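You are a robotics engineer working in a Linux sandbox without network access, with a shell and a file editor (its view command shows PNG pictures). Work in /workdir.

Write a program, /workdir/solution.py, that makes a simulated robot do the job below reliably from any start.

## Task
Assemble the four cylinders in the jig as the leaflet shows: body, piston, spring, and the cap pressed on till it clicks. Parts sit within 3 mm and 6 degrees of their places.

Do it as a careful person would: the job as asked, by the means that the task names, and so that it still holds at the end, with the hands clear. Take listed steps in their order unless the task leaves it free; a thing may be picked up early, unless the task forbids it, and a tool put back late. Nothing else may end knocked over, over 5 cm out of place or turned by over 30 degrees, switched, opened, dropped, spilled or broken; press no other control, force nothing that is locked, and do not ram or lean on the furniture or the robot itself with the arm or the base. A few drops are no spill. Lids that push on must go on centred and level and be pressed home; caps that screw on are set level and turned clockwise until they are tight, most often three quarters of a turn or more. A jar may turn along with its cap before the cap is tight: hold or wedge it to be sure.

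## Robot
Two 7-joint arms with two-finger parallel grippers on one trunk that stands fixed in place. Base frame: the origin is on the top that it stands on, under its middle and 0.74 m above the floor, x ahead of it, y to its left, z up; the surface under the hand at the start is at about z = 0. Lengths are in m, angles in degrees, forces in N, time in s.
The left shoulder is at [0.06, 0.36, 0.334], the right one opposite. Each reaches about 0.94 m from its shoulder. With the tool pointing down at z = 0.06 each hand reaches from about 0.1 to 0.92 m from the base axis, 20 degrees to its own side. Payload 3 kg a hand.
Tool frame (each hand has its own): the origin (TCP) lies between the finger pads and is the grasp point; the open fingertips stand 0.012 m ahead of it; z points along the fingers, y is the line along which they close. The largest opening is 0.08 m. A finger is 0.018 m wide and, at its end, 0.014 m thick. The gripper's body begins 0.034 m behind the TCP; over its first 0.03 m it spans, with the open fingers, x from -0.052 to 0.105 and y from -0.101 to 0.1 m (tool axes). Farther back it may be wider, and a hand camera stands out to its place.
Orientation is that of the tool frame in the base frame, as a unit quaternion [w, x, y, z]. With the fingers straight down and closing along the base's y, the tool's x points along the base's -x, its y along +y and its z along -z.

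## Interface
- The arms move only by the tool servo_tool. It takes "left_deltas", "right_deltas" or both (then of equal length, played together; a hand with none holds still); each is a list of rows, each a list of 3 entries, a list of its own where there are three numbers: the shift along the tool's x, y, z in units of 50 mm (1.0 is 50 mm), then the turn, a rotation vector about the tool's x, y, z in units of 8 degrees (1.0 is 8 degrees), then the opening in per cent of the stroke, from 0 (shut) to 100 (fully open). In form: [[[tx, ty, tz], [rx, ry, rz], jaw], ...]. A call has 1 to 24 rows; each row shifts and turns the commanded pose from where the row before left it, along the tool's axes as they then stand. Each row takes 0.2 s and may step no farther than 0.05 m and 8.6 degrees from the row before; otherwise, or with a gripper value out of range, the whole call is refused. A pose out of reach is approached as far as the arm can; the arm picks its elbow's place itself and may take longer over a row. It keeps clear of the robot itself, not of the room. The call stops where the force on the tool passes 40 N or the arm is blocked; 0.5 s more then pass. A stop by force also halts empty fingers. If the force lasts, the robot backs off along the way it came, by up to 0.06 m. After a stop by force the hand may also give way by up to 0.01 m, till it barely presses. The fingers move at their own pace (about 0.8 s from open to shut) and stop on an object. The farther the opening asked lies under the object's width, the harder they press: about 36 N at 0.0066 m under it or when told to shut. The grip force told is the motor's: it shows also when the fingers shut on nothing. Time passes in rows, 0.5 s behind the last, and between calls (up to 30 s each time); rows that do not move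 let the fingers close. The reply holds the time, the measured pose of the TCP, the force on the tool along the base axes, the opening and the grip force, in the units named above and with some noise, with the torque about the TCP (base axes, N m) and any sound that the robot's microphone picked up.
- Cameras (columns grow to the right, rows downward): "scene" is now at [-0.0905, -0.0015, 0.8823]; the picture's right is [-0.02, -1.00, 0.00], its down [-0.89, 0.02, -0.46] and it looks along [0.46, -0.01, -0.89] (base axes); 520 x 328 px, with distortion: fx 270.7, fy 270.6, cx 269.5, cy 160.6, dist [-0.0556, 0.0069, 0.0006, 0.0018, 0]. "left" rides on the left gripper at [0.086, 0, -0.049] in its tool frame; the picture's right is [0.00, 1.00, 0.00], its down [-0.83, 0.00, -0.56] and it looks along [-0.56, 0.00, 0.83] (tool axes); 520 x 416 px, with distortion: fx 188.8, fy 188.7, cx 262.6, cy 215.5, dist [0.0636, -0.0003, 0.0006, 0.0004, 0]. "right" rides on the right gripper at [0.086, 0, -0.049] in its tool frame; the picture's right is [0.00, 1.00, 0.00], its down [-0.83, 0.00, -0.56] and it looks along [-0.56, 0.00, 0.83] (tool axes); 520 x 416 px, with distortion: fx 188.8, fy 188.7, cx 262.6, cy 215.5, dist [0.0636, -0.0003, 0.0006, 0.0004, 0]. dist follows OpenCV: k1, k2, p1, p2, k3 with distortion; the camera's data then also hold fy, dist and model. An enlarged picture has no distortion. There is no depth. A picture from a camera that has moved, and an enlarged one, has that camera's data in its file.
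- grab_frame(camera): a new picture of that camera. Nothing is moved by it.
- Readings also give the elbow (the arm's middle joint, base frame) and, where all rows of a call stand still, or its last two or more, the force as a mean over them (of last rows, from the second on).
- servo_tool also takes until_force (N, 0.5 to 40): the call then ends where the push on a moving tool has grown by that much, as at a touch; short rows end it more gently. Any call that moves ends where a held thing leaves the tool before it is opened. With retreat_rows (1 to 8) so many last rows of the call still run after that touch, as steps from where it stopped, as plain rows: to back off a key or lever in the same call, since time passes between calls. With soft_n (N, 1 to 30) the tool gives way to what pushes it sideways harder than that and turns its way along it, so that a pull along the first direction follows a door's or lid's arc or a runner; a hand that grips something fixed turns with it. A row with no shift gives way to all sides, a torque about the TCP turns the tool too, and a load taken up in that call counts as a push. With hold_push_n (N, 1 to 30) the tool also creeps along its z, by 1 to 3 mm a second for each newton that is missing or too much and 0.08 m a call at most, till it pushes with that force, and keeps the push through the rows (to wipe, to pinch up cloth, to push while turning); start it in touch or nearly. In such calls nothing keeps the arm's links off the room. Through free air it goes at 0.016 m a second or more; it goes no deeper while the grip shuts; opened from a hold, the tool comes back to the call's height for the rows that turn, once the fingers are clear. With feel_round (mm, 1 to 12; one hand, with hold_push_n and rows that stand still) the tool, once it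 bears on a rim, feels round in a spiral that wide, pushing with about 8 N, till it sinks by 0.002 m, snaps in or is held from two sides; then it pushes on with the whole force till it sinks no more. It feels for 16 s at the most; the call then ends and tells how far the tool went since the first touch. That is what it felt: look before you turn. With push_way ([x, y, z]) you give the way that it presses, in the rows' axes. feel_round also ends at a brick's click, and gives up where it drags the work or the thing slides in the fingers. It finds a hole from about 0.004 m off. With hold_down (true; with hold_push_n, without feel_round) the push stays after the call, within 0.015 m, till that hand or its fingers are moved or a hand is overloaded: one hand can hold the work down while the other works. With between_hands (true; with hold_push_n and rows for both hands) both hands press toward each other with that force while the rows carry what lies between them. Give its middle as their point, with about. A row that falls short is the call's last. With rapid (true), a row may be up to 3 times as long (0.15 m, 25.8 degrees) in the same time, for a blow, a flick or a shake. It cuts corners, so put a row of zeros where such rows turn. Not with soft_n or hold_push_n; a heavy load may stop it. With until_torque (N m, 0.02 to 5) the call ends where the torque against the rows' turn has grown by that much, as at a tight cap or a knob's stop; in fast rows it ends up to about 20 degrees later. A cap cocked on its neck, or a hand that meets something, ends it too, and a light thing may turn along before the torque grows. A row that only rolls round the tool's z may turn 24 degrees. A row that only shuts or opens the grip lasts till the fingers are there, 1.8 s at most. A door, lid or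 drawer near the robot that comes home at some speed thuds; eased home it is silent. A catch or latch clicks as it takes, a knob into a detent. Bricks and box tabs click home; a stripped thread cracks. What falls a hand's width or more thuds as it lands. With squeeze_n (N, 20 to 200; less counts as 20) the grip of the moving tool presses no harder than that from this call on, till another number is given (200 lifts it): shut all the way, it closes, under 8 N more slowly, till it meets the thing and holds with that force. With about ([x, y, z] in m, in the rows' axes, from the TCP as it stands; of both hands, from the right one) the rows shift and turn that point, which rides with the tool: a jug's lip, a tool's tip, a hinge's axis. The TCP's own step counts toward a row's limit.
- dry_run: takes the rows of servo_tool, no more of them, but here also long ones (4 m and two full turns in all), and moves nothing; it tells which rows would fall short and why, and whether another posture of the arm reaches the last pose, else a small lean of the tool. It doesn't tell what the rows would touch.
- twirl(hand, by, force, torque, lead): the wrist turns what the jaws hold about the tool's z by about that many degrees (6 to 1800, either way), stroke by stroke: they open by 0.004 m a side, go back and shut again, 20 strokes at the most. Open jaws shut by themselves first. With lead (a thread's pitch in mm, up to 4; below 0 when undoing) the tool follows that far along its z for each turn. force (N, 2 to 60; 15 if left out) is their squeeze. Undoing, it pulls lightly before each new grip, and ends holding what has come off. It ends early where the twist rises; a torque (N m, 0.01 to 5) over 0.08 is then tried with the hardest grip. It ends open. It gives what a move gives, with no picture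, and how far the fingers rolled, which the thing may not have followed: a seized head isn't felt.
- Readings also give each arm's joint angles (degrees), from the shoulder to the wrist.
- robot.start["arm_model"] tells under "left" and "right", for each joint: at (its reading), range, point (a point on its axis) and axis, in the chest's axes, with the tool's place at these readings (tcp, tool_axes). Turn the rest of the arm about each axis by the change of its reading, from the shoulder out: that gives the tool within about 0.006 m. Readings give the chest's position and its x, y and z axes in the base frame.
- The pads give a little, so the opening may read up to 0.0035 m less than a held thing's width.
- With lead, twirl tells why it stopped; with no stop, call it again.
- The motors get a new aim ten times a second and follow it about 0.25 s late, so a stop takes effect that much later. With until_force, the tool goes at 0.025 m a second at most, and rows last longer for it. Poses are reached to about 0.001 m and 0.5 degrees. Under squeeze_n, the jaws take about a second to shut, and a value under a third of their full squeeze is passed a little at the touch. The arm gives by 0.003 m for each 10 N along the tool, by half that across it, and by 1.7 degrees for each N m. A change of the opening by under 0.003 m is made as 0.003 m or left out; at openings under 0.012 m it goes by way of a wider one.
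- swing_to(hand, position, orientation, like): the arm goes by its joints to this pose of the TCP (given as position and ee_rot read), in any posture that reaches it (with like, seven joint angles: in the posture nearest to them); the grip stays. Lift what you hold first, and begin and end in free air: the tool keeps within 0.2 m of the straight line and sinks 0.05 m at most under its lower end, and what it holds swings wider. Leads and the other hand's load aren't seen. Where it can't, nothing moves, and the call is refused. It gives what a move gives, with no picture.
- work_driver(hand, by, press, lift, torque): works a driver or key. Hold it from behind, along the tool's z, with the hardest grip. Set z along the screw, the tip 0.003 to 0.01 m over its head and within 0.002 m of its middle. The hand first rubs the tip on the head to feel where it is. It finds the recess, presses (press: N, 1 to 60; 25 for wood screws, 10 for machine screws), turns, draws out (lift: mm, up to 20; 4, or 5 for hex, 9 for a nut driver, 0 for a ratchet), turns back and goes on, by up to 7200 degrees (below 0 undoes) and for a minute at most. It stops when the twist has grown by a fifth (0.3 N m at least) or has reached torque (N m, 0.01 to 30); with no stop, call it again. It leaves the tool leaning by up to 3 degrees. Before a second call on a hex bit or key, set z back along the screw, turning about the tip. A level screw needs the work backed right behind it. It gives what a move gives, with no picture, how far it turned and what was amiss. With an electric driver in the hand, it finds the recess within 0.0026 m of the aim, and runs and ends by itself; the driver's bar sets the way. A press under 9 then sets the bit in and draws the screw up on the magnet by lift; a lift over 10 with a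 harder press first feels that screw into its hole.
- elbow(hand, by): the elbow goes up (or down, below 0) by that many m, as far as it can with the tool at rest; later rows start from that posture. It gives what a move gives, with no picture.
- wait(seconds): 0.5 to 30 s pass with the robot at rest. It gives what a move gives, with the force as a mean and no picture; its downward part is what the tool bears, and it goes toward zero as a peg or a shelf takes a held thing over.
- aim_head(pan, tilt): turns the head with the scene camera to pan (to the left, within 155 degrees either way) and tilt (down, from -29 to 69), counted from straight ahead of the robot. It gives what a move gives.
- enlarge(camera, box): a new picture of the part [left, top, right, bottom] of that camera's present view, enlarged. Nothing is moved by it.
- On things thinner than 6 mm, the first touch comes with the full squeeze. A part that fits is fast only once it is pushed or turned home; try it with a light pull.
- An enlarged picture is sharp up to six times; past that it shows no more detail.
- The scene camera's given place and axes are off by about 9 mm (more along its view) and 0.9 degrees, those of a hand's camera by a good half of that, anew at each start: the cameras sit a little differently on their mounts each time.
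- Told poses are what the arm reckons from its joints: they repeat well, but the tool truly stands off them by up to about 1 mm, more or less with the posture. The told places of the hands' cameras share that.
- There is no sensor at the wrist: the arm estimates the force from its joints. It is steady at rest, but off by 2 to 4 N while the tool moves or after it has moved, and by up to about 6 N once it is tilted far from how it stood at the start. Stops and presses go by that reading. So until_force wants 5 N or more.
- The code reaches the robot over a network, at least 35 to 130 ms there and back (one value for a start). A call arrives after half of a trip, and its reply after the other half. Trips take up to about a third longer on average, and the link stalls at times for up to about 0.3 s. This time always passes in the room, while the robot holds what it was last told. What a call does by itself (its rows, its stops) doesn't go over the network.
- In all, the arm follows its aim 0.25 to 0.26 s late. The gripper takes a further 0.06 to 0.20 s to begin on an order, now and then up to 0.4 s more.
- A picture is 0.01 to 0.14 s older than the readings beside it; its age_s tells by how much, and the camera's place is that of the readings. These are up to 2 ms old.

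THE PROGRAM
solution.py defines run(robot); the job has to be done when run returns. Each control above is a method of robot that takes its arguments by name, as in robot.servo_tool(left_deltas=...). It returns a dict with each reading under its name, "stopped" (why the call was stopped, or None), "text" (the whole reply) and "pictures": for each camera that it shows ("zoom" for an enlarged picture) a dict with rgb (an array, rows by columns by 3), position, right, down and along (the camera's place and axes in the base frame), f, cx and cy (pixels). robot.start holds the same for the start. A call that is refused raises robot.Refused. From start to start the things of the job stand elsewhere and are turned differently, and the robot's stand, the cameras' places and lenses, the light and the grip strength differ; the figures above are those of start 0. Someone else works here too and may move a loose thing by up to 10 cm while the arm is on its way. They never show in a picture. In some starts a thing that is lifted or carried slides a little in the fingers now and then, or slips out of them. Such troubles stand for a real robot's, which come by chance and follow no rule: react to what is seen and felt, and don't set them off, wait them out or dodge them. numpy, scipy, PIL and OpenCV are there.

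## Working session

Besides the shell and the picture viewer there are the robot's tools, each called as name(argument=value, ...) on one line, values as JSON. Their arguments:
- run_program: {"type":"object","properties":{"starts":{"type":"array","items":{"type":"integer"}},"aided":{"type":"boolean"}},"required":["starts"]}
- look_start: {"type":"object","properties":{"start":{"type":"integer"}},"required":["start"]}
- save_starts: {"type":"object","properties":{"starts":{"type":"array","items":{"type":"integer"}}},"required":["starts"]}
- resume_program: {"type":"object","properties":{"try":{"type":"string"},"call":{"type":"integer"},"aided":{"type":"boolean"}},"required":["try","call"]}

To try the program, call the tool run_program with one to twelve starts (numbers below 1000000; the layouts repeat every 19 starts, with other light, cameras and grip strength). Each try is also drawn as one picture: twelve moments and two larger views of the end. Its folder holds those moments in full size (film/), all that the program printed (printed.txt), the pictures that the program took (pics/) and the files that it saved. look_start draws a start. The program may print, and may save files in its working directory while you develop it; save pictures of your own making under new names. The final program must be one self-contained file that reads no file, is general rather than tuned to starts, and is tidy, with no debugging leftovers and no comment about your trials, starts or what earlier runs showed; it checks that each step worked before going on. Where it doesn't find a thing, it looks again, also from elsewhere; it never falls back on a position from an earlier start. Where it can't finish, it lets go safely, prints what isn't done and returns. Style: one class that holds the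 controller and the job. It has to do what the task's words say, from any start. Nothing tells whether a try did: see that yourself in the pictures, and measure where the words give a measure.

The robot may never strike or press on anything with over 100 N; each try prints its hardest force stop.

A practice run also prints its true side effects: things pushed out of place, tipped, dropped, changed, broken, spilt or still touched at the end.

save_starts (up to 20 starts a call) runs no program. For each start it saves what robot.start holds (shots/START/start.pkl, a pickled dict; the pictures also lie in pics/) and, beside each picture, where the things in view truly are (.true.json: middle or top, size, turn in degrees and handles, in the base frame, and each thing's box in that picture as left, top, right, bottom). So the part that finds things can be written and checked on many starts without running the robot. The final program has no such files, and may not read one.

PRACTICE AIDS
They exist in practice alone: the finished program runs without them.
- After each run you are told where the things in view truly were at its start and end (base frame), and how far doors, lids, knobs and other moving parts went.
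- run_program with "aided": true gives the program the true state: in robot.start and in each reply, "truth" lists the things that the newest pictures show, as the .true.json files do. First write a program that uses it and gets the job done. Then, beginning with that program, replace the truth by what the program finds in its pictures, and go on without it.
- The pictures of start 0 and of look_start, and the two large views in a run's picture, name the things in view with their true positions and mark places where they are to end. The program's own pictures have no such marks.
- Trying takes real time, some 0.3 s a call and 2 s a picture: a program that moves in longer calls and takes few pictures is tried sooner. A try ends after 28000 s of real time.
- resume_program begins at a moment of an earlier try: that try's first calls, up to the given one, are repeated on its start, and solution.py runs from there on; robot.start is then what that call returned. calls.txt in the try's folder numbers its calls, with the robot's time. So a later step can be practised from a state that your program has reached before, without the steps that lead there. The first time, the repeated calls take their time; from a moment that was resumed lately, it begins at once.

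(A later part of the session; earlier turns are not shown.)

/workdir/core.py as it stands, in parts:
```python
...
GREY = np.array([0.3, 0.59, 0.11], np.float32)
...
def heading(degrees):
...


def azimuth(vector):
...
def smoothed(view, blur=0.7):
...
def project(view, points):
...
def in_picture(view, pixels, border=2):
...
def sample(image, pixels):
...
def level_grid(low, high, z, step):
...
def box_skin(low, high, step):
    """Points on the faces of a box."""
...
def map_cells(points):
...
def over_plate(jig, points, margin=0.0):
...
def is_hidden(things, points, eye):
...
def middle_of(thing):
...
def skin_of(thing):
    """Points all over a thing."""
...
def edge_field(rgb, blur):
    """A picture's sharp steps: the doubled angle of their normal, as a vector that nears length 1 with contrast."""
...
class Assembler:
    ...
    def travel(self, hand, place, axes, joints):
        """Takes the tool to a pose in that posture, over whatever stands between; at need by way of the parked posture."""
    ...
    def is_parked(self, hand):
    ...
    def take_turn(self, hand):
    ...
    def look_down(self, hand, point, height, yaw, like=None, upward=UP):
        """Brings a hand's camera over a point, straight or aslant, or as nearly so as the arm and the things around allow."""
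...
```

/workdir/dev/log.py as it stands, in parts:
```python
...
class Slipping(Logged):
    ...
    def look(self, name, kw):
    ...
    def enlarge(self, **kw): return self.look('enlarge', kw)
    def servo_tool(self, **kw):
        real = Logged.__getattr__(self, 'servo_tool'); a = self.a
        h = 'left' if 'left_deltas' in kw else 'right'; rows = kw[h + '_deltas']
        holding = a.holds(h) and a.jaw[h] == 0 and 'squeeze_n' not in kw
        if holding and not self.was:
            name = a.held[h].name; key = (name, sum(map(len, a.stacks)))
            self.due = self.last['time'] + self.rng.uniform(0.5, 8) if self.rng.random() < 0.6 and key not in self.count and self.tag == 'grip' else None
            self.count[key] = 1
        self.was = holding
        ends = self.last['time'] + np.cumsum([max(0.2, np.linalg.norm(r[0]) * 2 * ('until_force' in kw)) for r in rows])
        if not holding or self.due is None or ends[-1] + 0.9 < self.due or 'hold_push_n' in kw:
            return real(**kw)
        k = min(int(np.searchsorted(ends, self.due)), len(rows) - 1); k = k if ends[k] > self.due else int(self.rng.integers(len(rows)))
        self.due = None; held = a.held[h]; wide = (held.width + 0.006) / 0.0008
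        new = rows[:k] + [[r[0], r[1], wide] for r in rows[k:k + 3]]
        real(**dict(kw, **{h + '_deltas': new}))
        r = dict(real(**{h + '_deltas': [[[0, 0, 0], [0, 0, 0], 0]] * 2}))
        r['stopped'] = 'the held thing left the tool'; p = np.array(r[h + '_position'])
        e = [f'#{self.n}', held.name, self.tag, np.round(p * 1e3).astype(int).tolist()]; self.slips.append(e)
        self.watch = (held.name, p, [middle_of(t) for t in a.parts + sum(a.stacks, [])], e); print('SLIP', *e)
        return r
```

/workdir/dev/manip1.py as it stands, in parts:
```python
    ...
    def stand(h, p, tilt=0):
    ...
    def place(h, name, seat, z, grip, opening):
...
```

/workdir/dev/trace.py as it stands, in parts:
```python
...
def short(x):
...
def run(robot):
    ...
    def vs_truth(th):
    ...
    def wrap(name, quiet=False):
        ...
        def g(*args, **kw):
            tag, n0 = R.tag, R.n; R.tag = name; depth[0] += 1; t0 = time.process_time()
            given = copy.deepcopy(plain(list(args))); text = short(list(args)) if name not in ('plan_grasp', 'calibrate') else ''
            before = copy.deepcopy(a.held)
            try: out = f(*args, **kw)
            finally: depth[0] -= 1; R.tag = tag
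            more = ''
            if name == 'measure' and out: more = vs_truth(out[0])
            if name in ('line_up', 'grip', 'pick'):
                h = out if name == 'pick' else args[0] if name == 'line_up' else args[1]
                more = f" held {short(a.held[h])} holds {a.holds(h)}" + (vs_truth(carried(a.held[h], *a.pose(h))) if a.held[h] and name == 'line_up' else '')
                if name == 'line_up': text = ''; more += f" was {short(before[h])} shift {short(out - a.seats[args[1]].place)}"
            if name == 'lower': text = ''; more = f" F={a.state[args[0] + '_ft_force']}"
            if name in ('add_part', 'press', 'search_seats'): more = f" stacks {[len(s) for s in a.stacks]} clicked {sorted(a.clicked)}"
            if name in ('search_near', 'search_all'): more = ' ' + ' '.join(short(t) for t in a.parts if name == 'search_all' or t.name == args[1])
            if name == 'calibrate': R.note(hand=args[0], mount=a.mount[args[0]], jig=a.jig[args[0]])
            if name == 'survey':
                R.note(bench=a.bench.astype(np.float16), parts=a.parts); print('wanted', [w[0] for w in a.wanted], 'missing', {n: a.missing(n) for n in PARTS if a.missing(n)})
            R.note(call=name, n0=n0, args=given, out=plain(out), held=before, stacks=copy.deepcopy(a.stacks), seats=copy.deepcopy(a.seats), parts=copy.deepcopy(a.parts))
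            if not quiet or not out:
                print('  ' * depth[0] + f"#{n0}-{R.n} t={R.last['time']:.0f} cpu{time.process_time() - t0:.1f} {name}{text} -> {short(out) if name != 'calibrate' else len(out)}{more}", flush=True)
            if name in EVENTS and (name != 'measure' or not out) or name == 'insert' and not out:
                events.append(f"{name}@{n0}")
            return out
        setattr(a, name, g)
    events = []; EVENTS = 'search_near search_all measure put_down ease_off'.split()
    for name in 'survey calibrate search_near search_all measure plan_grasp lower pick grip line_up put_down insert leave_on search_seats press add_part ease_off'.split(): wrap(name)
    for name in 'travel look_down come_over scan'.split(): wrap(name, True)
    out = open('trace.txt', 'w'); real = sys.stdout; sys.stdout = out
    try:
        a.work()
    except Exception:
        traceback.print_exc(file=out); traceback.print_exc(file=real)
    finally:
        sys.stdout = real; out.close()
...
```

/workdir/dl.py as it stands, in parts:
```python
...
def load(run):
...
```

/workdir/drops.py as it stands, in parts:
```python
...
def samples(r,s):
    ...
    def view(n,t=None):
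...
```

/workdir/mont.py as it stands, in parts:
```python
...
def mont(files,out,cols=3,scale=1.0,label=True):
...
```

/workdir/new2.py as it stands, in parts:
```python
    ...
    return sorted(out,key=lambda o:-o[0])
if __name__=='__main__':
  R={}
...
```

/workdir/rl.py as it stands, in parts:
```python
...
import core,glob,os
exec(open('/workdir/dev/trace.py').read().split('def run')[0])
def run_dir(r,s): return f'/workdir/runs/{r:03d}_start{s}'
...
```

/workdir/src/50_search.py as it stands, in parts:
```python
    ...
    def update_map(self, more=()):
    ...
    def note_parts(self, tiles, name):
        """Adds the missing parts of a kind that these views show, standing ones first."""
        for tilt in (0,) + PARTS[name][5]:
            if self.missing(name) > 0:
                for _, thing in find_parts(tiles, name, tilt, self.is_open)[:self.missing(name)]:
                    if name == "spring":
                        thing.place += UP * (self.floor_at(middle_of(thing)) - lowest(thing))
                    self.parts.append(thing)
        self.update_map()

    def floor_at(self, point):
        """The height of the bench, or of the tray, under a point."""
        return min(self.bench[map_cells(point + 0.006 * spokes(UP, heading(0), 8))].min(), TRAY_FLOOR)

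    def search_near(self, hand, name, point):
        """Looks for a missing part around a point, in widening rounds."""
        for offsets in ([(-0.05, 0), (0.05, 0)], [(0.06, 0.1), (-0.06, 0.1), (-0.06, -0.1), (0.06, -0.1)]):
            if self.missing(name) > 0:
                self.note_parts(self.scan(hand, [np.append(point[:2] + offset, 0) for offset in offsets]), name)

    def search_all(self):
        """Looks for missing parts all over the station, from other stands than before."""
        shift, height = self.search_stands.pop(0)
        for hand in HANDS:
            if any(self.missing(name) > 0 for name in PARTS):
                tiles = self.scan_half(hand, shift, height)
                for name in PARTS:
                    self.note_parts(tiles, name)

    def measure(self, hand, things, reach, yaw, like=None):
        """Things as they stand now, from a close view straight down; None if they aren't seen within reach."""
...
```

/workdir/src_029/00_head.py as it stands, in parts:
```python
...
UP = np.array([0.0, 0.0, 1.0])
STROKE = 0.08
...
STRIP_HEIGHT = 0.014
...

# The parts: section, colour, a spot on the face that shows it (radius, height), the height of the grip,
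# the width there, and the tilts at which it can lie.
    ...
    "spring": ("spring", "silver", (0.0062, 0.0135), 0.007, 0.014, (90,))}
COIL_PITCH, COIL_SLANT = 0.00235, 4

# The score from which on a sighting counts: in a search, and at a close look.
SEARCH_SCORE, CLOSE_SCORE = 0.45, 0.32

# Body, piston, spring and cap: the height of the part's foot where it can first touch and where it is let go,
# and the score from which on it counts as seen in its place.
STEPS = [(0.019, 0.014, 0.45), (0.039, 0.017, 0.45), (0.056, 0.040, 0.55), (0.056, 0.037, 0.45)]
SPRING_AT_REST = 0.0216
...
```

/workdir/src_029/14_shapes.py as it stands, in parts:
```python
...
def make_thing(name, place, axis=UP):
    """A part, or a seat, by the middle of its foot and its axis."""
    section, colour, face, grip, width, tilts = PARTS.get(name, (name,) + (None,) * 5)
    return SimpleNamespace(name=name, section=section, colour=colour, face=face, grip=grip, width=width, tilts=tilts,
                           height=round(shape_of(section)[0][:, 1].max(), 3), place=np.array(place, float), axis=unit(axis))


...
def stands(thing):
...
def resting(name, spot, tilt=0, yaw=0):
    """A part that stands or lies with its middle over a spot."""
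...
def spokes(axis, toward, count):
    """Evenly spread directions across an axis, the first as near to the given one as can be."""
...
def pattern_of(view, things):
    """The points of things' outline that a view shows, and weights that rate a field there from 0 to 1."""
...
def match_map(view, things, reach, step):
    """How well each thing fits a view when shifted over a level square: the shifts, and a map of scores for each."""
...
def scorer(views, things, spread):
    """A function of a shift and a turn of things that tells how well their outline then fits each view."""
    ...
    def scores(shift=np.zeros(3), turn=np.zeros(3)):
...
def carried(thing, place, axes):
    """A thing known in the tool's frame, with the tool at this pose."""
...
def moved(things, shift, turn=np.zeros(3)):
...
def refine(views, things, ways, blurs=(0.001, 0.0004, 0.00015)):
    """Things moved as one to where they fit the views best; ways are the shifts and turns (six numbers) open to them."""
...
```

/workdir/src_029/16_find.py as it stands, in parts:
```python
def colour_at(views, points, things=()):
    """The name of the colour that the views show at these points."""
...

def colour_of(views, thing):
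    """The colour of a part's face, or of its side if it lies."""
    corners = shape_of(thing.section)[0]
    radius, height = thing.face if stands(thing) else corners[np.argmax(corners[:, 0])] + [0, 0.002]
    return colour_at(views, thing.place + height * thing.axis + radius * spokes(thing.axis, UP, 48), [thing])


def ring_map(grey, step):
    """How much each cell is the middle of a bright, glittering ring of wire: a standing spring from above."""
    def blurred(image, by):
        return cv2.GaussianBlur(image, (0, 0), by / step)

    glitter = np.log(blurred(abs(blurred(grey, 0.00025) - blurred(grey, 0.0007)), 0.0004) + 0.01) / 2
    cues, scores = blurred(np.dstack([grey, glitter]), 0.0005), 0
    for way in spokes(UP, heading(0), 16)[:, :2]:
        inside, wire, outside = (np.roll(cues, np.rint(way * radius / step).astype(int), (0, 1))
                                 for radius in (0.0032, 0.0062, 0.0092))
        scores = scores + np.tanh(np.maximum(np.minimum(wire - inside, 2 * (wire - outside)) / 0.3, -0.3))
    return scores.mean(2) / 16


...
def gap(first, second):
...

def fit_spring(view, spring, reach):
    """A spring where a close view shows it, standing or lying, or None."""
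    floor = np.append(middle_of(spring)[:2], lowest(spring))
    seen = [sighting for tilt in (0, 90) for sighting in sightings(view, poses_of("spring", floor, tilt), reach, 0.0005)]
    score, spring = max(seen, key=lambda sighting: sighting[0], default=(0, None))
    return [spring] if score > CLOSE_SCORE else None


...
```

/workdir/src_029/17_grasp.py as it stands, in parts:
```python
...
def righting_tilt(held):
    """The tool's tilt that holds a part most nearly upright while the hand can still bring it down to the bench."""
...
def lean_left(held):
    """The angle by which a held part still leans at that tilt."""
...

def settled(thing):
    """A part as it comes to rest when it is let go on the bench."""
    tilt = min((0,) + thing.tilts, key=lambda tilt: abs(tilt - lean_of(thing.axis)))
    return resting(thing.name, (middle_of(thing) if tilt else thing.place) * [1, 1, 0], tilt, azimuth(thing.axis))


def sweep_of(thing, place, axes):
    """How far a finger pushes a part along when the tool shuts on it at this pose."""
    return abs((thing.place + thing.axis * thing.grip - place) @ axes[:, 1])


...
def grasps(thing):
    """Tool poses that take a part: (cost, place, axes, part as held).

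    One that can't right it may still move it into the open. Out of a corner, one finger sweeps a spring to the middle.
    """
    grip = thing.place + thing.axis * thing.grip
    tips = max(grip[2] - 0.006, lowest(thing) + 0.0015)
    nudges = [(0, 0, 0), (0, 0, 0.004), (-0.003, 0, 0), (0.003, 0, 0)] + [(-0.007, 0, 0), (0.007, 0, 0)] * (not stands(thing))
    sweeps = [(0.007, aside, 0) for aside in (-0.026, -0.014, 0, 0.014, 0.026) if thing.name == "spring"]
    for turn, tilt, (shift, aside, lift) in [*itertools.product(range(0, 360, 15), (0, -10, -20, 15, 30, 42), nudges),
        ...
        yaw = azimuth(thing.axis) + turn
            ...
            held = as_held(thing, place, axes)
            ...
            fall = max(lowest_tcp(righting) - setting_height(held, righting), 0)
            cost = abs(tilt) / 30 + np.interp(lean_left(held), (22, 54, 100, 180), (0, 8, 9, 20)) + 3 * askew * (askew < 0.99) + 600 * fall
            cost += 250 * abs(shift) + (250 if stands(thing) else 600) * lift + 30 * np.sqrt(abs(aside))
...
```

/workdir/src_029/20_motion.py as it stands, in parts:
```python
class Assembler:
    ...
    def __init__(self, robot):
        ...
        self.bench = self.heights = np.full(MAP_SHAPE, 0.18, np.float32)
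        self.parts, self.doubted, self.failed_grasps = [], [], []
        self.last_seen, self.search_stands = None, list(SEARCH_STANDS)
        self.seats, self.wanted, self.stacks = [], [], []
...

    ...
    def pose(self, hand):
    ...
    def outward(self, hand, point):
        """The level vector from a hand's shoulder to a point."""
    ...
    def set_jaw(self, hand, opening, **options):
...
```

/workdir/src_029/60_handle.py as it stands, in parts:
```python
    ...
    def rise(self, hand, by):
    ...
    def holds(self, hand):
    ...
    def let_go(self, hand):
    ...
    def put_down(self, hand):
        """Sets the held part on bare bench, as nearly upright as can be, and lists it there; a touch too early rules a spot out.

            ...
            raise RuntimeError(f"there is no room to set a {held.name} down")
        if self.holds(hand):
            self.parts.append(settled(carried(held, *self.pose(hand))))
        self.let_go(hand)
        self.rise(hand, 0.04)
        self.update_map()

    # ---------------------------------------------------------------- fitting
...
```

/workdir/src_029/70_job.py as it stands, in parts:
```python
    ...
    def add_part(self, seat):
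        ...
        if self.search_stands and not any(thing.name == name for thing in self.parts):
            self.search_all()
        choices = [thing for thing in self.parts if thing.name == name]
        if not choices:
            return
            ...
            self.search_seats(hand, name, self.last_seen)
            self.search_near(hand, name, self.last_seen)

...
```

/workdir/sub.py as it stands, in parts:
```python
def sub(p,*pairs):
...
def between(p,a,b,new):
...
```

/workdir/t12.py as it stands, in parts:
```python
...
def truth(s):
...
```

```bash
cd /workdir && cat > new3.py <<'EOF'
from drops import *
def fresh_spots(view, earlier, known, stock, lim=0.08):
    pixels = np.moveaxis(np.indices(view.rgb.shape[:2])[::-1], 0, -1)
    rays = np.dstack([(pixels - view.centre) / view.focal, np.ones(pixels.shape[:2])]) @ view.axes.T
    places = view.place + rays * (0.012 - view.place[2]) / rays[..., 2:]
    now, then = np.log(smoothed(view, 1) + 15), np.log(sample(smoothed(earlier, 1), project(earlier, places)) + 15)
    then += np.median(now - then)
    beyond = np.maximum(now - cv2.dilate(then, np.ones((3, 3))), cv2.erode(then, np.ones((3, 3))) - now).max(2)
    changed = cv2.dilate(cv2.morphologyEx(np.uint8(beyond > lim), cv2.MORPH_OPEN, np.ones((2, 2))), np.ones((7, 7)))
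    changed = changed | cover(view, stock)
    edges = np.linalg.norm(edge_field(np.float32(view.rgb), 0.7), axis=2) ** 2 * changed * (1 - cover(view, known)) * in_picture(earlier, project(earlier, places))
    mass = cv2.GaussianBlur(edges, (0, 0), 0.013 * view.focal[0] / view.place[2], borderType=cv2.BORDER_CONSTANT)
    peaks = (mass == ndimage.maximum_filter(mass, 31)) & (mass > 0.002)
    return sorted(zip(mass[peaks], places[peaks]), key=lambda p: -p[0])
def cover(view, things):
    mask = np.zeros(view.rgb.shape[:2], np.uint8)
    for thing in things:
        cv2.fillConvexPoly(mask, cv2.convexHull(np.int32(project(view, skin_of(thing)[::5]))), 1)
    return cv2.dilate(mask, np.ones((11, 11)))
if __name__=='__main__':
  R={**pickle.load(open('a.pkl','rb')),**pickle.load(open('b.pkl','rb'))}
  for s in map(int,sys.argv[1:]):
    D=samples(30,s)
    for k,d in enumerate(D):
        o=[]; known=[t for t in d.parts]
        for j,t in enumerate(known):
            for kk in range(k):
                if (s,kk) in R and D[kk].name==t.name and np.linalg.norm(middle_of(t)-D[kk].at)<0.012: known[j]=R[s,kk][0][3]
        for old,new in d.pairs[:2]:
            P=fresh_spots(new,old,known,[t for t in d.stock if t.name==d.name])
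            o.append(' '.join(f"{m*1e3:.0f}"+(f"T{np.linalg.norm((p-d.at)[:2])*1e3:.0f}" if np.linalg.norm((p-d.at)[:2])<0.03 else '-') for m,p in P[:4]))
        c=''
        if (s,k) in R:
            th=R[s,k][0][3]; pts=skin_of(th)[::3]; C=[]
            for v in d.views:
                u=project(v,pts); m=in_picture(v,u)&~is_hidden([th],pts,v.place); C.append(sample(smoothed(v),u[None])[0][m]/np.median(v.rgb@GREY))
            C=np.median(np.vstack(C),0); c=f"col {C@GREY:.2f} r{C[0]/C[1:].max():.1f} b{C[2]/C[0]:.1f}"
        print(s,k,d.name,d.truth['tilt'],round(d.at[2]*1e3),'|',' | '.join(o),c,flush=True)
EOF
export OMP_NUM_THREADS=1 OPENBLAS_NUM_THREADS=1; (python3 new3.py 108 109 110 111 > a.txt & python3 new3.py 112 113 114 115 > b.txt; wait); cat a.txt b.txt | sort -k3,4 -s | cut -c1-130 | awk '!/ cap / || NR%3==0'
```

```text
108 7 black body 164 32 | 155T22 154- 145T12 141- | 153T19 24- 5- 5- col 0.41 r0.9 b1.1
109 5 black body 0 66 | 157- 137- 105T27 94T25 | 159- 129T20 129- 104- col 0.29 r1.0 b1.0
109 9 black body 0 41 | 130- 82- 65- 60T29 | 126- 68- 68T27 46- col 0.20 r1.0 b0.9
110 2 black body 90 24 | 184T15 155- 123T21 97- | 140- 137T9 23- 12- col 0.36 r0.9 b1.0
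110 7 black body 90 20 | 157T19 85- 84- 54- | 188- 150- 141T21 121- col 0.35 r0.9 b1.0
111 7 black body 90 20 | 187T7 79- 53- 36- | 73- 67- 63- 58- col 0.32 r0.9 b1.1
111 11 black body 0 13 | 230T13 36- 12- 10- | 221T12 49- 46- 32- col 0.18 r1.0 b0.9
112 6 black body 92 20 | 148- 127- 126- 123T5 | 163T10 117- 102- 93- col 0.28 r0.9 b1.1
112 10 black body 0 13 | 272T7 116- 86- 66- | 262T2 151- 124- 27- col 0.22 r0.9 b1.0
113 5 black body 0 13 | 224T12 178- 46- 46- | 237T13 34- 27- 25- col 0.20 r0.9 b1.1
113 10 black body 23 20 | 171T11 157- 107- 101- | 182- 132T12 85- 85- col 0.35 r1.0 b1.0
114 1 black body 180 13 | 133T27 112T20 78- 60- | 153T21 88- 17- 3- col 0.38 r0.9 b1.0
114 4 black body 0 13 | 166T5 22- 14- 9- | 200T13 26- 20- 8- col 0.19 r0.9 b1.0
115 0 black body 89 30 | 104T15 44- 40- 26- | 275T10 33- 12- 11- col 0.31 r0.9 b1.2
108 2 black piston 102 11 | 162T12 33- 31- 30- | 194T13 40- 15- 15- col 0.31 r0.9 b1.0
108 8 black piston 108 9 | 140T10 87- 78- 46- | 184T9 117- 34- 32- col 0.32 r0.9 b1.1
109 4 black piston 0 20 | 170T21 87- 86- 7- | 208T23 169- 150- 139- col 0.27 r0.9 b1.1
110 11 black piston 92 14 | 123- 119- 116- 79T17 | 116- 113T17 90- 72- col 0.28 r0.8 b1.2
110 12 black piston 108 9 | 219T4 55- 48- 43- | 241T6 117- 94- 68- col 0.31 r0.9 b1.1
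111 0 black piston 19 27 | 158T7 38- 24- 20- | 147T5 23- col 0.31 r0.9 b1.0
111 12 black piston 108 9 | 161T7 39- 38- 30- | 147T9 60- 57- 43- col 0.30 r0.9 b1.1
112 4 black piston 99 16 | 257T1 99- 84- 64- | 232T3 66- 51- 46- col 0.37 r0.7 b1.2
112 12 black piston 0 24 | 225- 175T11 98- 87- | 158T10 94- 38- 3- col 0.34 r0.8 b1.2
113 1 black piston 108 9 | 151T11 104- 101- 11- | 148T15 62- 35- 9- col 0.29 r0.9 b1.2
113 7 black piston 95 13 | 251T6 170- 109- 109- | 239T3 174- 54- 14- col 0.35 r0.8 b1.1
114 12 black piston 91 14 | 208T4 154- 90- 69- | 226T6 121- 85- 44- col 0.29 r0.9 b1.1
114 13 black piston 108 9 | 219T5 126- 123- 114- | 238T5 155- 116- 109- col 0.45 r0.9 b1.0
115 1 black piston 99 26 | 273T5 55- 38- 30- | 119T20 22- 5- col 0.49 r1.0 b1.0
108 6 cap 0 6 | 96T2 68- 41- 37- | 122T12 50- 32- 32- col 0.67 r0.3 b3.5
111 4 cap 0 6 | 98T13 52- 29- 20- | 87T6 46- 33- 22- col 0.54 r0.3 b3.3
112 5 cap 12 13 | 161T21 94- 88- 83- | 176T23 96- 90- 80- col 0.75 r0.3 b3.4
111 6 cap 15 9 | 121T10 107T23 36- 31- | 139T17 58- 50- 35- col 0.67 r0.3 b3.3
112 2 cap 169 14 | 208T15 42- 25- 24- | 240T10 27- 24- 21- col 0.71 r0.3 b3.1
109 8 cap 180 6 | 155T7 135- 71- 50- | 192T12 130- 109- 84- col 0.56 r0.3 b3.6
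110 9 cap 180 6 | 153T6 27- 27- 25- | 157T15 76- 46- 6- col 0.51 r0.3 b3.7
115 6 cap 180 20 | 206T12 129- 94- 92- | 240T9 120- 76- 70- col 0.52 r0.3 b3.0
113 0 cap 4 11 | 138T27 24- 6- | 147T27 40- 23- 13- col 0.70 r0.3 b3.4
108 0 red body 158 51 | 159- 144T27 137- 17- | 127T25 124T24 33- 29- col 0.55 r2.5 b0.4
109 10 red body 90 20 | 151T12 106- 45- 30- | 146- 49- 43- 26- col 0.49 r1.8 b0.6
110 6 red body 90 34 | 209T11 159- 142T26 70- | 179T21 61- 61- 2- col 0.42 r2.6 b0.3
111 10 red body 0 13 | 165T12 157T30 78- 58- | 151T15 137T12 69- 67- col 0.43 r2.2 b0.4
112 1 red body 0 13 | 170T10 24- 18- 3- | 165T9 44- 39- 30- col 0.36 r2.3 b0.4
113 8 red body 180 13 | 174- 127T21 61- 35- | 119T20 89- 61- 54- col 0.57 r3.4 b0.3
114 5 red body 0 13 | 195T7 114- 91- 83- | 189T2 76- 60- col 0.30 r3.3 b0.3
108 3 silver body 26 19 | 169T7 97- 73- 62- | 207- 177T2 101- 72- col 0.95 r0.9 b1.1
109 1 silver body 180 13 | 156T29 114T26 88- 75- | 164T29 142T21 71- 50- col 1.14 r1.0 b1.0
110 10 silver body 90 20 | 189- 147- 145- 86T20 | 169T11 160- 120T23 100- col 0.88 r0.9 b1.1
111 8 silver body 0 13 | 208T18 31- 30- 25- | 220T15 16- 8- col 1.01 r1.0 b1.0
112 0 silver body 180 17 | 169T19 134- 76- 73- | 164T22 113T28 82- 72- col 1.14 r1.0 b0.9
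113 3 silver body 0 13 | 193T14 83- 66- 45- | 182T12 181T16 70- 41- col 1.04 r0.9 b1.0
114 9 silver body 180 23 | 187T23 144- 114- 93- | 190T20 124- 123- 114T28 col 1.27 r1.0 b1.0
115 3 silver body 180 13 | 155- 136T23 115T23 113- | 160- 134T23 134- 121- col 1.36 r0.9 b1.1
108 5 silver piston 103 8 | 204T12 41- 32- 26- | 202T10 49- 39- 33- col 0.96 r0.9 b1.0
108 10 silver piston 0 24 | 149T1 49- 44- 43- | 165T0 121- 67- 64- col 1.18 r0.9 b1.0
109 0 silver piston 103 12 | 225T7 171- 38- 37- | 228T8 186- 48- col 0.99 r0.7 b1.1
109 7 silver piston 0 20 | 154T3 114- 88- 72- | 79- 30- 28- 25- col 1.05 r1.0 b1.0
110 0 silver piston 0 20 | 167T2 30- | 95T13 63- 35- 34- col 1.06 r0.9 b1.0
110 3 silver piston 103 8 | 200T15 119- 58- 45- | 233T9 99- 17- 2- col 0.95 r0.9 b1.1
111 1 silver piston 0 24 | 158T3 49- 47- 33- | 166T3 42- 23- 21- col 1.28 r0.9 b1.0
111 5 silver piston 103 12 | 271T16 60- 46- 42- | 200T13 9- 7- 4- col 0.99 r0.8 b1.0
112 8 silver piston 87 12 | 228T9 94- 69- 64- | 211T10 94- 92- 86- col 0.99 r0.8 b1.2
112 13 silver piston 0 20 | 159T3 96- 88- 80- | 141T3 62- 53- 47- col 1.10 r0.9 b1.2
113 12 silver piston 103 8 | 198T12 172- 72- 52- | 222T14 214- 169- 113- col 0.84 r0.7 b1.3
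114 2 silver piston 103 12 | 192T11 114- 89- 49- | 194T12 56- 7- col 1.01 r0.8 b1.0
114 8 silver piston 103 12 | 273T8 89- 83- 63- | 281T10 79- 78- 62- col 1.01 r0.7 b1.1
115 2 silver piston 103 8 | 204T7 106- 79- 66- | 188T4 110- 35- 16- col 1.00 r0.9 b1.1
115 5 silver piston 103 12 | 199T8 144- 39- 21- | 182T9 110- 76- 67- col 0.99 r0.7 b1.0
113 11 spring 0 7 | 150T3 149- 110- 78- | 183T3 143- 130- 54- 
114 6 spring 0 11 | 194T4 25- 10- 6- | 256T4 95- 87- 64- 
115 4 spring 0 7 | 197T2 107- 79- 70- | 198T5 131- 87- 64- 
109 3 spring 180 7 | 139- 123T2 81- 15- | 144- 108T4 100- 81- 
112 7 spring 180 21 | 177T7 172- 134- 107- | 195T5 116- 113- 95- 
114 11 spring 180 7 | 165- 148T2 104- 88- | 158T3 105- 102- 99- 
108 4 spring 90 7 | 139- 136T3 123- 65- | 245T2 209- 91- 76- 
108 11 spring 90 7 | 35- 31- 26- 19- | 77- 35- 31- 17- 
110 8 spring 90 7 | 189T4 117- 92- 47- | 187T5 118- 115- 57- 
111 2 spring 90 10 | 125T2 46- 18- 9- | 106T9 52- 38- 35- 
111 9 spring 90 7 | 142T2 67- 15- 10- | 148T1 122- 103- 68- 
112 9 spring 90 7 | 212T3 160- 89- 76- | 166- 135- 127T4 87- 
113 4 spring 90 7 | 218T3 56- 50- 49- | 226T4 106- 68- 51- 
```

```bash
cd /workdir && cat > t84.py <<'EOF'
import new3
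from new3 import *
from mont import mont
src=open('new3.py').read().split('def cover')[0].replace("    return sorted(","    view.edges=edges\n    return sorted("); exec(src)
R={**pickle.load(open('a.pkl','rb')),**pickle.load(open('b.pkl','rb'))}; ims=[]
for s,k,j in [(112,6,0),(110,7,1),(113,11,0),(115,3,0),(114,11,0),(108,4,0)]:
    D=samples(30,s); d=D[k]; known=list(d.parts); old,new=d.pairs[j]
    P=fresh_spots(new,old,known,[t for t in d.stock if t.name==d.name]); im=bgr(new)
    im[new.edges>0.25]=(0,255,0)
    for m,p in P[:4]: cv2.putText(im,f'{m*1e3:.0f}',tuple(np.int32(project(new,p))),0,0.6,(0,0,255),2)
    cv2.circle(im,tuple(np.int32(project(new,d.at))),50,(255,255,0),1); ims.append(im)
mont(ims,'o.png',3)
EOF
python3 t84.py
```

```text
(no output)
```

View /workdir/o.png

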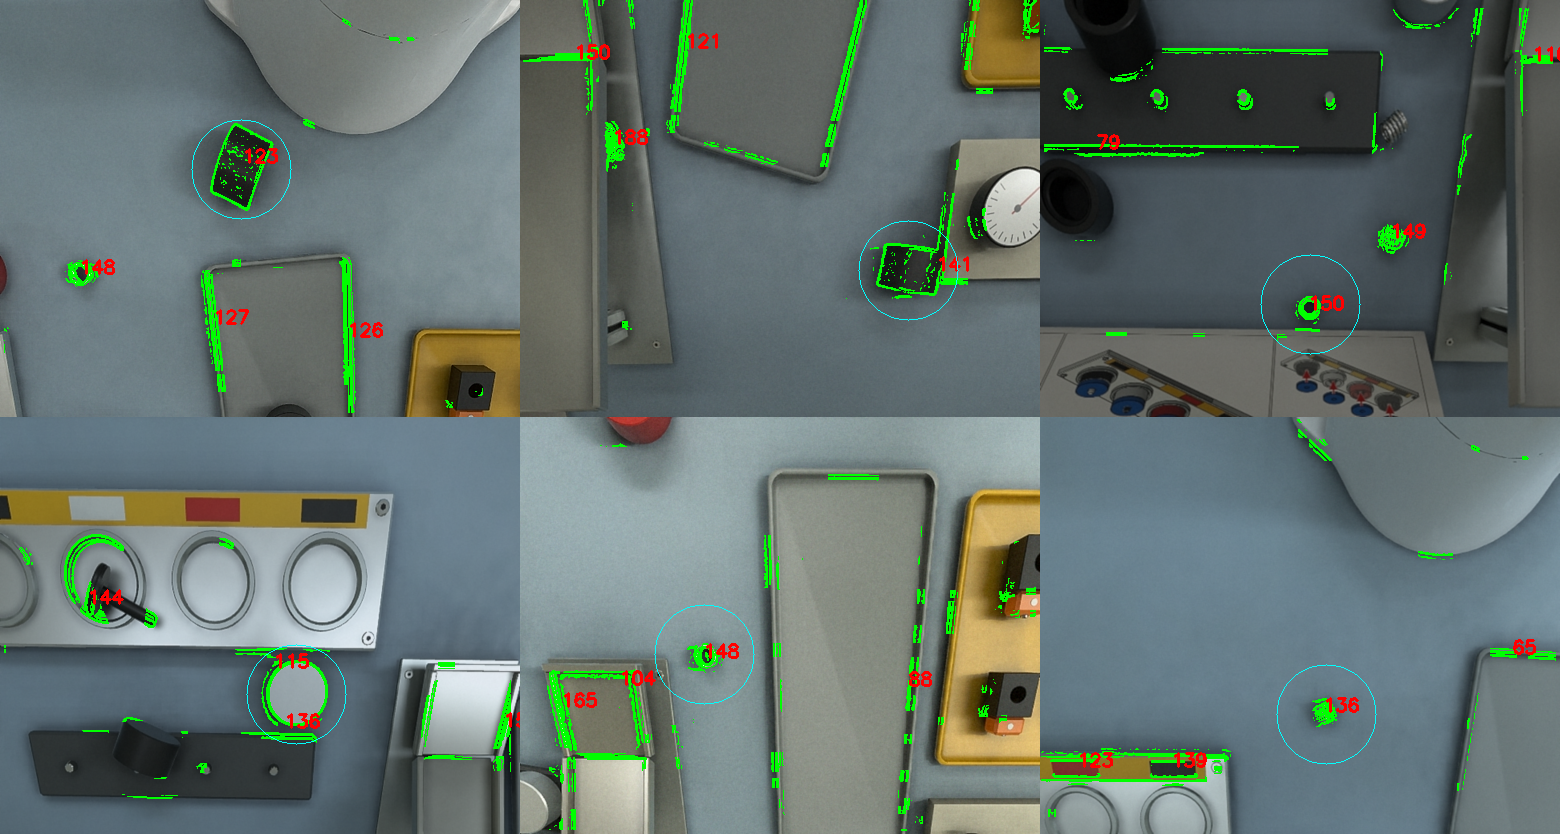

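```bash
cd /workdir && python3 - <<'EOF'
s=open('new3.py').read()
i=s.index('def fresh_spots'); j=s.index('def cover')
s=s[:i]+'''def fresh_spots(view, earlier, name, known, stock):
    pixels = np.moveaxis(np.indices(view.rgb.shape[:2])[::-1], 0, -1)
    rays = np.dstack([(pixels - view.centre) / view.focal, np.ones(pixels.shape[:2])]) @ view.axes.T
    places = view.place + rays * (0.015 - view.place[2]) / rays[..., 2:]
    now, then = (np.linalg.norm(edge_field(np.float32(rgb), 1.0), axis=2) for rgb in (view.rgb, sample(earlier.rgb, project(earlier, places))))
    then = np.maximum(1.2*cv2.dilate(then, np.ones((5, 5))) * (1 - cover(view, stock)), cover(view, known))
    fresh = np.float32(now > then + 0.2) * in_picture(earlier, project(earlier, places))
    step = 0.002
    grid = level_grid(view.spot - view.reach - 0.03, view.spot + view.reach + 0.03, 0.015, step)
    fresh = sample(cv2.blur(fresh, (3, 3)), project(view, grid)) * in_picture(view, project(view, grid))
    size = 13 if name == "spring" else 29
    disc = cv2.getStructuringElement(cv2.MORPH_ELLIPSE, (size, size)) * 1.0
    mass = cv2.GaussianBlur(cv2.filter2D(fresh, -1, disc, borderType=cv2.BORDER_CONSTANT), (0, 0), 2) * 4
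    peaks = (mass == ndimage.maximum_filter(mass, size)) & (mass > 5)
    return sorted(zip(mass[peaks]/1e3, grid[peaks]), key=lambda p: -p[0])
'''+s[j:]
s=s.replace("fresh_spots(new,old,known,","fresh_spots(new,old,d.name,known,")
i=s.index("        if (s,k) in R:\n            th="); j=s.index("        print(s,k")
s=s[:i]+s[j:]
s=s.replace("for m,p in P[:4]","for m,p in P[:3]")
open('new3.py','w').write(s)
EOF
export OMP_NUM_THREADS=1 OPENBLAS_NUM_THREADS=1; (python3 new3.py 108 109 110 111 > a.txt & python3 new3.py 112 113 114 115 > b.txt; wait); cat a.txt b.txt | sort -k3,4 -s | cut -c1-130 | awk '!/ cap / || NR%3==0' | sed 's/black/k/; s/silver/s/; s/ body/B/; s/ piston/P/' | paste - - | column -t -s$'\t'
```

```text
bash: column: command not found
```

```bash
cd /workdir && cat a.txt b.txt | sort -k3,4 -s | cut -c1-130 | awk '!/ cap / || NR%3==0' | sed 's/black/k/; s/silver/s/; s/ body/B/; s/ piston/P/' | paste - -
```

```text
108 7 kB 164 32 | 331T6 122- 71- | 233T2 14- 14- 	109 5 kB 0 66 | 152- 91- 58- | 99- 89- 84- 
109 9 kB 0 41 | 91- 78- 10T25 | 97- 64- 	110 2 kB 90 24 | 368T1 227- 10- | 240T4 7- 7- 
110 7 kB 90 20 | 332T3 18- 7- | 325T2 127- 21- 	111 7 kB 90 20 | 638T5 87- 22- | 38- 
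111 11 kB 0 13 | 721T2 | 736T2 24- 	112 6 kB 92 20 | 455T3 259- 24- | 519T3 163- 23- 
112 10 kB 0 13 | 851T1 18- 7- | 842T2 58- 13- 	113 5 kB 0 13 | 772T2 354- 10- | 939T0 148- 9- 
113 10 kB 23 20 | 573T4 93- 91- | 355- 289T9 79- 	114 1 kB 180 13 | 314T4 53- 50- | 456T8 29- 
114 4 kB 0 13 | 681T7 | 705T5 6- 6- 	115 0 kB 89 30 | 219T4 | 588T4 
108 2 kP 102 11 | 306- 173T4 | 187T7 24- 6- 	108 8 kP 108 9 | 402T4 219- 32- | 467T3 278- 19- 
109 4 kP 0 20 | 572- 29- 10- | 546- 103- 15- 	110 11 kP 92 14 | 145T9 76- 11- | 380- 193T22 20- 
110 12 kP 108 9 | 438- 303T6 280- | 470- 383- 355T4 	111 0 kP 19 27 | 226T9 6- | 292T19 5- 
111 12 kP 108 9 | 407T4 146- 6- | 337T7 259- 	112 4 kP 99 16 | 725- 261T4 10- | 207- 162T3 7- 
112 12 kP 0 24 | 692- 363- 251- | 835- 7- 	113 1 kP 108 9 | 433T2 97- | 281T8 
113 7 kP 95 13 | 576T19 61- 39- | 590T21 36- 	114 12 kP 91 14 | 459T6 198- 22- | 419T9 77- 52- 
114 13 kP 108 9 | 413T3 135- 26- | 439T3 23- 21- 	115 1 kP 99 26 | 396T2 8- 5- | 185T24 
108 6 cap 0 6 | 458T1 56- 49- | 569T3 47- 38- 	111 4 cap 0 6 | 456T3 73- | 383T5 58- 7- 
112 5 cap 12 13 | 233T14 85- 15- | 264- 215T16 12- 	111 6 cap 15 9 | 405T4 83- 24- | 253T3 28- 11- 
112 2 cap 169 14 | 241T1 14- 7- | 341T7 	109 8 cap 180 6 | 489T1 205- 6- | 581T5 234- 12- 
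110 9 cap 180 6 | 502T2 298- | 446T4 21- 	115 6 cap 180 20 | 470T2 25- 9- | 487T2 159- 60- 
113 0 cap 4 11 | 507T2 | 422T3 	108 0 redB 158 51 | 563T20 15- 6- | 373T2 25- 25- 
109 10 redB 90 20 | 297T7 8- | 141- 98- 10- 	110 6 redB 90 34 | 361T3 43- 43- | 245T5 15- 11- 
111 10 redB 0 13 | 747T1 46- 18- | 711T2 100- 	112 1 redB 0 13 | 727T1 | 635T1 19- 
113 8 redB 180 13 | 298T1 89- 42- | 240T3 	114 5 redB 0 13 | 657T2 6- | 628T2 10- 
108 3 sB 26 19 | 926T4 29- 13- | 947T4 230- 81- 	109 1 sB 180 13 | 566T2 108- | 557T6 
110 10 sB 90 20 | 282T3 132- 109- | 403T2 47- 23- 	111 8 sB 0 13 | 763T3 9- | 1021T3 152- 7- 
112 0 sB 180 17 | 85T24 7- 6- | 277T2 29- 14- 	113 3 sB 0 13 | 904T5 68- | 914T5 47- 12- 
114 9 sB 180 23 | 246T2 33- 7- | 281T2 125- 102- 	115 3 sB 180 13 | 505T2 28- 17- | 551T3 155- 49- 
108 5 sP 103 8 | 450T6 268- 62- | 474T12 308- 47- 	108 10 sP 0 24 | 599T8 119- 9- | 487T8 36- 34- 
109 0 sP 103 12 | 535T13 | 515T13 9- 	109 7 sP 0 20 | 469T7 35- 8- | 69- 29- 8- 
110 0 sP 0 20 | 421T2 | 119T22 111- 11- 	110 3 sP 103 8 | 356- 317- 236T21 | 513T6 37- 6- 
111 1 sP 0 24 | 496T12 14- 7- | 528T9 32- 7- 	111 5 sP 103 12 | 478T5 128- | 563T9 
112 8 sP 87 12 | 526T2 362- 100- | 458- 441T4 89- 	112 13 sP 0 20 | 270T2 156- 15- | 265T3 197- 30- 
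113 12 sP 103 8 | 563- 26- 8- | 544- 404T6 275- 	114 2 sP 103 12 | 733T5 37- | 758T5 
114 8 sP 103 12 | 751T12 86- | 768T12 84- 	115 2 sP 103 8 | 592T5 153- 45- | 634T1 186- 30- 
115 5 sP 103 12 | 568T10 185- 7- | 574T13 149- 46- 	113 11 spring 0 7 | 229- 188T3 36- | 265T4 229- 28- 
114 6 spring 0 11 | 227T3 15- 7- | 209T5 53- 47- 	115 4 spring 0 7 | 229T4 86- 37- | 217T3 14- 14- 
109 3 spring 180 7 | 148T3 136- 12- | 209T7 165- 7- 	112 7 spring 180 21 | 163T1 60- 7- | 241T2 55- 15- 
114 11 spring 180 7 | 168T3 86- 23- | 174T4 111- 55- 	108 4 spring 90 7 | 241T3 16- 14- | 215T4 123- 61- 
108 11 spring 90 7 | 39- 22- 8- | 31- 16- 10- 	110 8 spring 90 7 | 170- 139T3 13- | 145T4 54- 11- 
111 2 spring 90 10 | 192T3 11- | 119T1 	111 9 spring 90 7 | 230T2 | 229T4 7- 
112 9 spring 90 7 | 212T3 51- 30- | 216T6 99- 59- 	113 4 spring 90 7 | 206T5 36- 34- | 205T6 21- 19- 
```

```bash
cd /workdir && python3 - <<'EOF'
from sub import *
between('00_head.py','# The parts: section','COIL_PITCH','''# The parts: section, colour, a spot on the face that shows it (radius, height), the height of the grip and the width there.
PARTS = {
    "black body": ("narrow body", "black", (0.0175, 0.025), 0.022, 0.040),
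    "red body": ("wide body", "red", (0.0175, 0.025), 0.022, 0.040),
    "silver body": ("wide body", "silver", (0.0175, 0.025), 0.022, 0.040),
    "cap": ("cap", "blue", (0.012, 0.012), 0.0105, 0.040),
    "silver piston": ("small piston", "silver", (0.008, 0.0046), 0.032, 0.008),
    "black piston": ("large piston", "black", (0.010, 0.0046), 0.032, 0.008),
    "spring": ("spring", "silver", (0.0062, 0.0135), 0.007, 0.014)}
''')
sub('00_head.py',('''SEARCH_SCORE, CLOSE_SCORE = 0.45, 0.32
''','''SEARCH_SCORE, CLOSE_SCORE = 0.45, 0.32

# The area of new edges (square mm) from which on a spot is worth a close look.
FRESH_AREA = 80
'''))
sub('14_shapes.py',('''    section, colour, face, grip, width, tilts = PARTS.get(name, (name,) + (None,) * 5)
    return SimpleNamespace(name=name, section=section, colour=colour, face=face, grip=grip, width=width, tilts=tilts,''',
'''    section, colour, face, grip, width = PARTS.get(name, (name,) + (None,) * 4)
    return SimpleNamespace(name=name, section=section, colour=colour, face=face, grip=grip, width=width,'''))
between('16_find.py','def colour_of','def ring_map','''def colour_of(views, thing):
    """The colour of a part's face, or of all of it if it is toppled."""
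    face = thing.place + thing.face[1] * thing.axis + thing.face[0] * spokes(thing.axis, UP, 48)
    return colour_at(views, face if stands(thing) else skin_of(thing)[::3], [thing])


''')
sub('16_find.py',('''def fit_spring(view''','''def cover(view, things):
    """The pixels of a view that things take up, with a margin."""
    covered = np.zeros(view.rgb.shape[:2], np.uint8)
    for thing in things:
        cv2.fillConvexPoly(covered, cv2.convexHull(np.int32(project(view, skin_of(thing)))), 1)
    return cv2.dilate(covered, np.ones((11, 11)))


def fresh_spots(tile, earlier, name, known, stock):
    """Where a tile shows edges that an earlier one from its stand did not, the likeliest place for a part first.

    Known things don't count; where the stock stood then, all edges do.
    """
    pixels = np.moveaxis(np.indices(tile.rgb.shape[:2])[::-1], 0, -1)
    rays = np.dstack([(pixels - tile.centre) / tile.focal, np.ones(pixels.shape[:2])]) @ tile.axes.T
    before = project(earlier, tile.place + rays * (0.015 - tile.place[2]) / rays[..., 2:])
    now, then = (np.linalg.norm(edge_field(np.float32(rgb), 1.0), axis=2) for rgb in (tile.rgb, sample(earlier.rgb, before)))
    then = np.maximum(1.2 * cv2.dilate(then, np.ones((5, 5))) * (1 - cover(tile, stock)), cover(tile, known))
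    fresh = cv2.blur(np.float32((now > then + 0.2) & in_picture(earlier, before)), (3, 3))
    spots = level_grid(tile.spot - tile.reach - 0.03, tile.spot + tile.reach + 0.03, 0.015, 0.002)
    fresh = sample(fresh, project(tile, spots)) * in_picture(tile, project(tile, spots))
    disc = cv2.getStructuringElement(cv2.MORPH_ELLIPSE, (13, 13) if name == "spring" else (29, 29))
    area = cv2.GaussianBlur(cv2.filter2D(fresh, -1, 4.0 * disc, borderType=cv2.BORDER_CONSTANT), (0, 0), 2)
    peaks = (area == ndimage.maximum_filter(area, disc.shape)) & (area > FRESH_AREA)
    return spots[peaks][np.argsort(-area[peaks])]


def fit_fallen(views, name, point, floors):
    """A part near a point, upright, cocked, on its side or upside down, as views from several sides show it; or None."""
    def evidence(thing):
        return (scorer(views, [thing], 0.0004)() - 0.35) @ [len(pattern_of(view, [thing])[0]) for view in views]

    slants = [(0, 0), (180, 0), *itertools.product((22, 158), range(0, 360, 45))]
    slants += itertools.product([100 if "piston" in name else 90], range(0, 360, 15))
    guesses, chosen = [], []
    for floor in floors:
        things = [resting(name, np.append(point[:2], floor), *slant) for slant in slants]
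        shifts, maps = zip(*(match_map(view, things, 0.022, 0.0015) for view in views))
        guesses += [(scores.max(), *moved([thing], shifts[0].reshape(-1, 3)[scores.argmax()])) for thing, scores in zip(things, sum(maps))]
    for _, thing in sorted(guesses, key=lambda guess: -guess[0]):
        if len(chosen) < 7 and all(thing.axis @ other.axis < 0.85 or gap(thing, other) > 0.008 for other in chosen):
            chosen.append(thing)
    ways = [np.vstack([np.eye(6)[:3], spokes(thing.axis, UP, 4)[:2] @ np.eye(6)[3:] / 0.02]) for thing in chosen]
    best = max((refine(views, [thing], free, (0.001, 0.0004))[0] for thing, free in zip(chosen, ways)), key=evidence)
    plain = np.sort(scorer(views, [best], 0.0004)())[int(len(views) > 2):].mean() > SEARCH_SCORE
    return best if plain and colour_of(views, best) == best.colour else None


def fit_spring(view'''))
between('17_grasp.py','def settled','def sweep_of','')
sub('17_grasp.py',('+ 3 * askew * (askew < 0.99)','+ (3 if thing.name == "spring" else 10) * askew * (askew < 0.99)'))
sub('60_handle.py',
 ('''        if self.holds(hand):
            self.parts.append(settled(carried(held, *self.pose(hand))))
        self.let_go(hand)
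        self.rise(hand, 0.04)
        self.update_map()
''','''        if self.holds(hand):
            self.last_seen = self.pose(hand)[0]
        self.update_map([carried(held, *self.pose(hand))])
        self.let_go(hand)
        self.rise(hand, 0.04)
'''),
 ('as nearly upright as can be, and lists it there; a touch','as nearly upright as can be; a touch'))
sub('70_job.py',('self.search_near(hand, name, self.last_seen)','self.search_lost(name, self.last_seen)'),
 ('''            self.search_all()
''','''            self.search_all()
            self.search_lost(name, self.seats[seat].place)
'''))
sub('20_motion.py',('''        self.parts, self.doubted, self.failed_grasps = [], [], []
''','''        self.tiles, self.stock, self.parts, self.doubted, self.failed_grasps = [], [], [], [], []
'''))
sub('50_search.py',
 ('''        """Adds the missing parts of a kind that these views show, standing ones first."""
        for tilt in (0,) + PARTS[name][5]:''','''        """Adds the missing parts of a kind that these views show standing; springs may also lie."""
        for tilt in (0, 90) if name == "spring" else [0]:'''),
 ('''        """The height of the bench, or of the tray, under a point."""
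        return min(''','''        """The height of the bench, or of the tray or the jig, under a point."""
        if over_plate(self.jig["left"], point):
            return STRIP_HEIGHT
        return min('''))
between('50_search.py','    def search_near','    def search_all','''    def examine(self, hand, name, point):
        """Lists a part if close views show one near a point, however it stands or lies there."""
        yaw, around = azimuth(self.outward(hand, point)), point + 0.048 * box_skin(-np.ones(3), np.ones(3), 2) * [1, 1, 0.4]
        if name == "spring":
            thing, = self.measure(hand, [make_thing(name, np.append(point[:2], self.floor_at(point)))], 0.018, yaw) or [None]
        else:
            views = [self.enlarge(hand, around) for upward in [UP] + [UP + 0.55 * heading(yaw + way) for way in (-100, 0, 100)]
                     if self.look_down(hand, point, 0.15, yaw, upward=upward)]
            highest = np.clip(self.heights[map_cells(point + 0.02 * spokes(UP, heading(0), 8))].max(), 0.016, 0.06)
            thing = views and fit_fallen(views, name, point, np.arange(0.002, highest + 0.004, 0.007))
        if thing and all(np.linalg.norm(middle_of(thing) - middle_of(other)) > 0.009 for other in self.parts + sum(self.stacks, [])):
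            self.parts.append(thing)
            self.update_map()

    def search_lost(self, name, point):
        """Looks for one missing part from the stands of the survey, nearest first, and examines what has changed since."""
        missing, tiles, examined = self.missing(name), list(self.tiles), []
        stock = [thing for thing in self.stock if thing.name == name]
        while tiles and 0 < missing == self.missing(name):
            earlier = tiles.pop(np.argmin([np.linalg.norm(tile.spot - point) + 0.07 * self.is_parked(tile.stand[0]) for tile in tiles]))
            hand = earlier.stand[0]
            self.take_turn(hand)
            self.set_jaw(hand, STROKE)
            if self.travel(*earlier.stand):
                tile = self.tile(hand, earlier.spot, earlier.reach)
                for spot in fresh_spots(tile, earlier, name, self.parts + sum(self.stacks, []), stock)[:3]:
                    if self.missing(name) == missing and sum(np.linalg.norm(spot - other) < 0.02 for other in examined) < 2:
                        examined.append(spot)
                        self.examine(hand, name, spot)

''')
sub('/workdir/dev/trace.py',
 ("if name in ('search_near', 'search_all'): more = ' ' + ' '.join(short(t) for t in a.parts if name == 'search_all' or t.name == args[1])",
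  "if name == 'search_all': more = f' missing {[n for n in PARTS if a.missing(n)]}'\n            if name == 'examine': more = ' ' + short(a.parts[-1]) + vs_truth(a.parts[-1]) if len(a.parts) > count else ' nothing'\n            if name == 'search_lost': more = ' found' if len(a.parts) > count else ' NOT FOUND' if a.missing(args[0]) else ''\n            if name == 'put_down': more = f' held {short(before[args[0]])} tilt {righting_tilt(before[args[0]]):.0f} lean {lean_left(before[args[0]]):.0f} at {short(a.last_seen)}'"),
 ("            before = copy.deepcopy(a.held)\n","            before = copy.deepcopy(a.held); count = len(a.parts)\n"),
 ("EVENTS = 'search_near search_all measure put_down ease_off'.split()","EVENTS = 'search_all measure put_down ease_off'.split()"),
 ("            if name in EVENTS and (name != 'measure' or not out) or name == 'insert' and not out:\n                events.append(f\"{name}@{n0}\")",
  "            if name in EVENTS and (name != 'measure' or not out) or 'NOT F' in more or 'nothing' in more or name == 'grip' and not a.holds(args[1]):\n                events.append(f\"{name[:8]}@{n0}\")"),
 ("calibrate search_near search_all","calibrate search_lost examine search_all"))
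sub('/workdir/dev/log.py',("self.rng.uniform(0.5, 8) if self.rng.random() < 0.6","self.rng.uniform(1.0, 5.5) if self.rng.random() < 0.5"))
EOF
grep -n "tilts\|settled\|search_near" src/*.py; ./build.sh trace 2 && cat > t85.py <<'EOF'
from drops import *
D=samples(30,113)
for k in (1,2,3,10):
    d=D[k]; old,new=d.pairs[0]; t0=time.time()
    P=fresh_spots(new,old,d.name,d.parts,[t for t in d.stock if t.name==d.name]); th=fit_fallen(d.views,d.name,d.aim,np.arange(0.002,0.02,0.007))
    print(d.name,d.at,d.truth['tilt'],P[:2].tolist(),short(th),round(time.time()-t0,1))
    for other in ('silver body','black body','cap','silver piston','black piston'):
        if other!=d.name: print('   ',other,fit_fallen(d.views,other,d.aim,np.arange(0.002,0.02,0.007)) is not None,end='')
    print()
EOF
python3 t85.py
```

```text
src/00_head.py:68:# The tilts at which the hand can work just over the bench.
black piston [ 0.373 -0.049  0.009] 108 [[0.3723345009195328, -0.04673783432697212, 0.015], [0.2783345009195327, -0.19073783432697225, 0.015]] <black piston [374.8, -30.1, 15.4] ax[-0.12, -0.94, -0.32]> 3.3
    silver body False    black body False    cap False    silver piston False
cap [ 0.442 -0.15   0.006] 180 [[0.4460181415825468, -0.15310196941736298, 0.015]] <cap [441.5, -149.0, 12.2] ax[-0.0, -0.01, -1.0]> 3.8
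    silver body False    black body False    silver piston False    black piston False
silver body [0.355 0.109 0.013] 0 [[0.35992029471333153, 0.10822920224420857, 0.015]] <silver body [356.7, 109.1, 0.3] ax[-0.01, -0.01, 1.0]> 3.8
    black body False    cap False    silver piston False    black piston False
black body [ 0.382 -0.064  0.02 ] 23 [[0.3823345009195328, -0.06673783432697214, 0.015], [0.2743345009195327, -0.20073783432697226, 0.015]] <black body [386.3, -63.2, 8.8] ax[-0.4, 0.0, 0.92]> 4.2
    silver body False    cap False    silver piston False    black piston True
```

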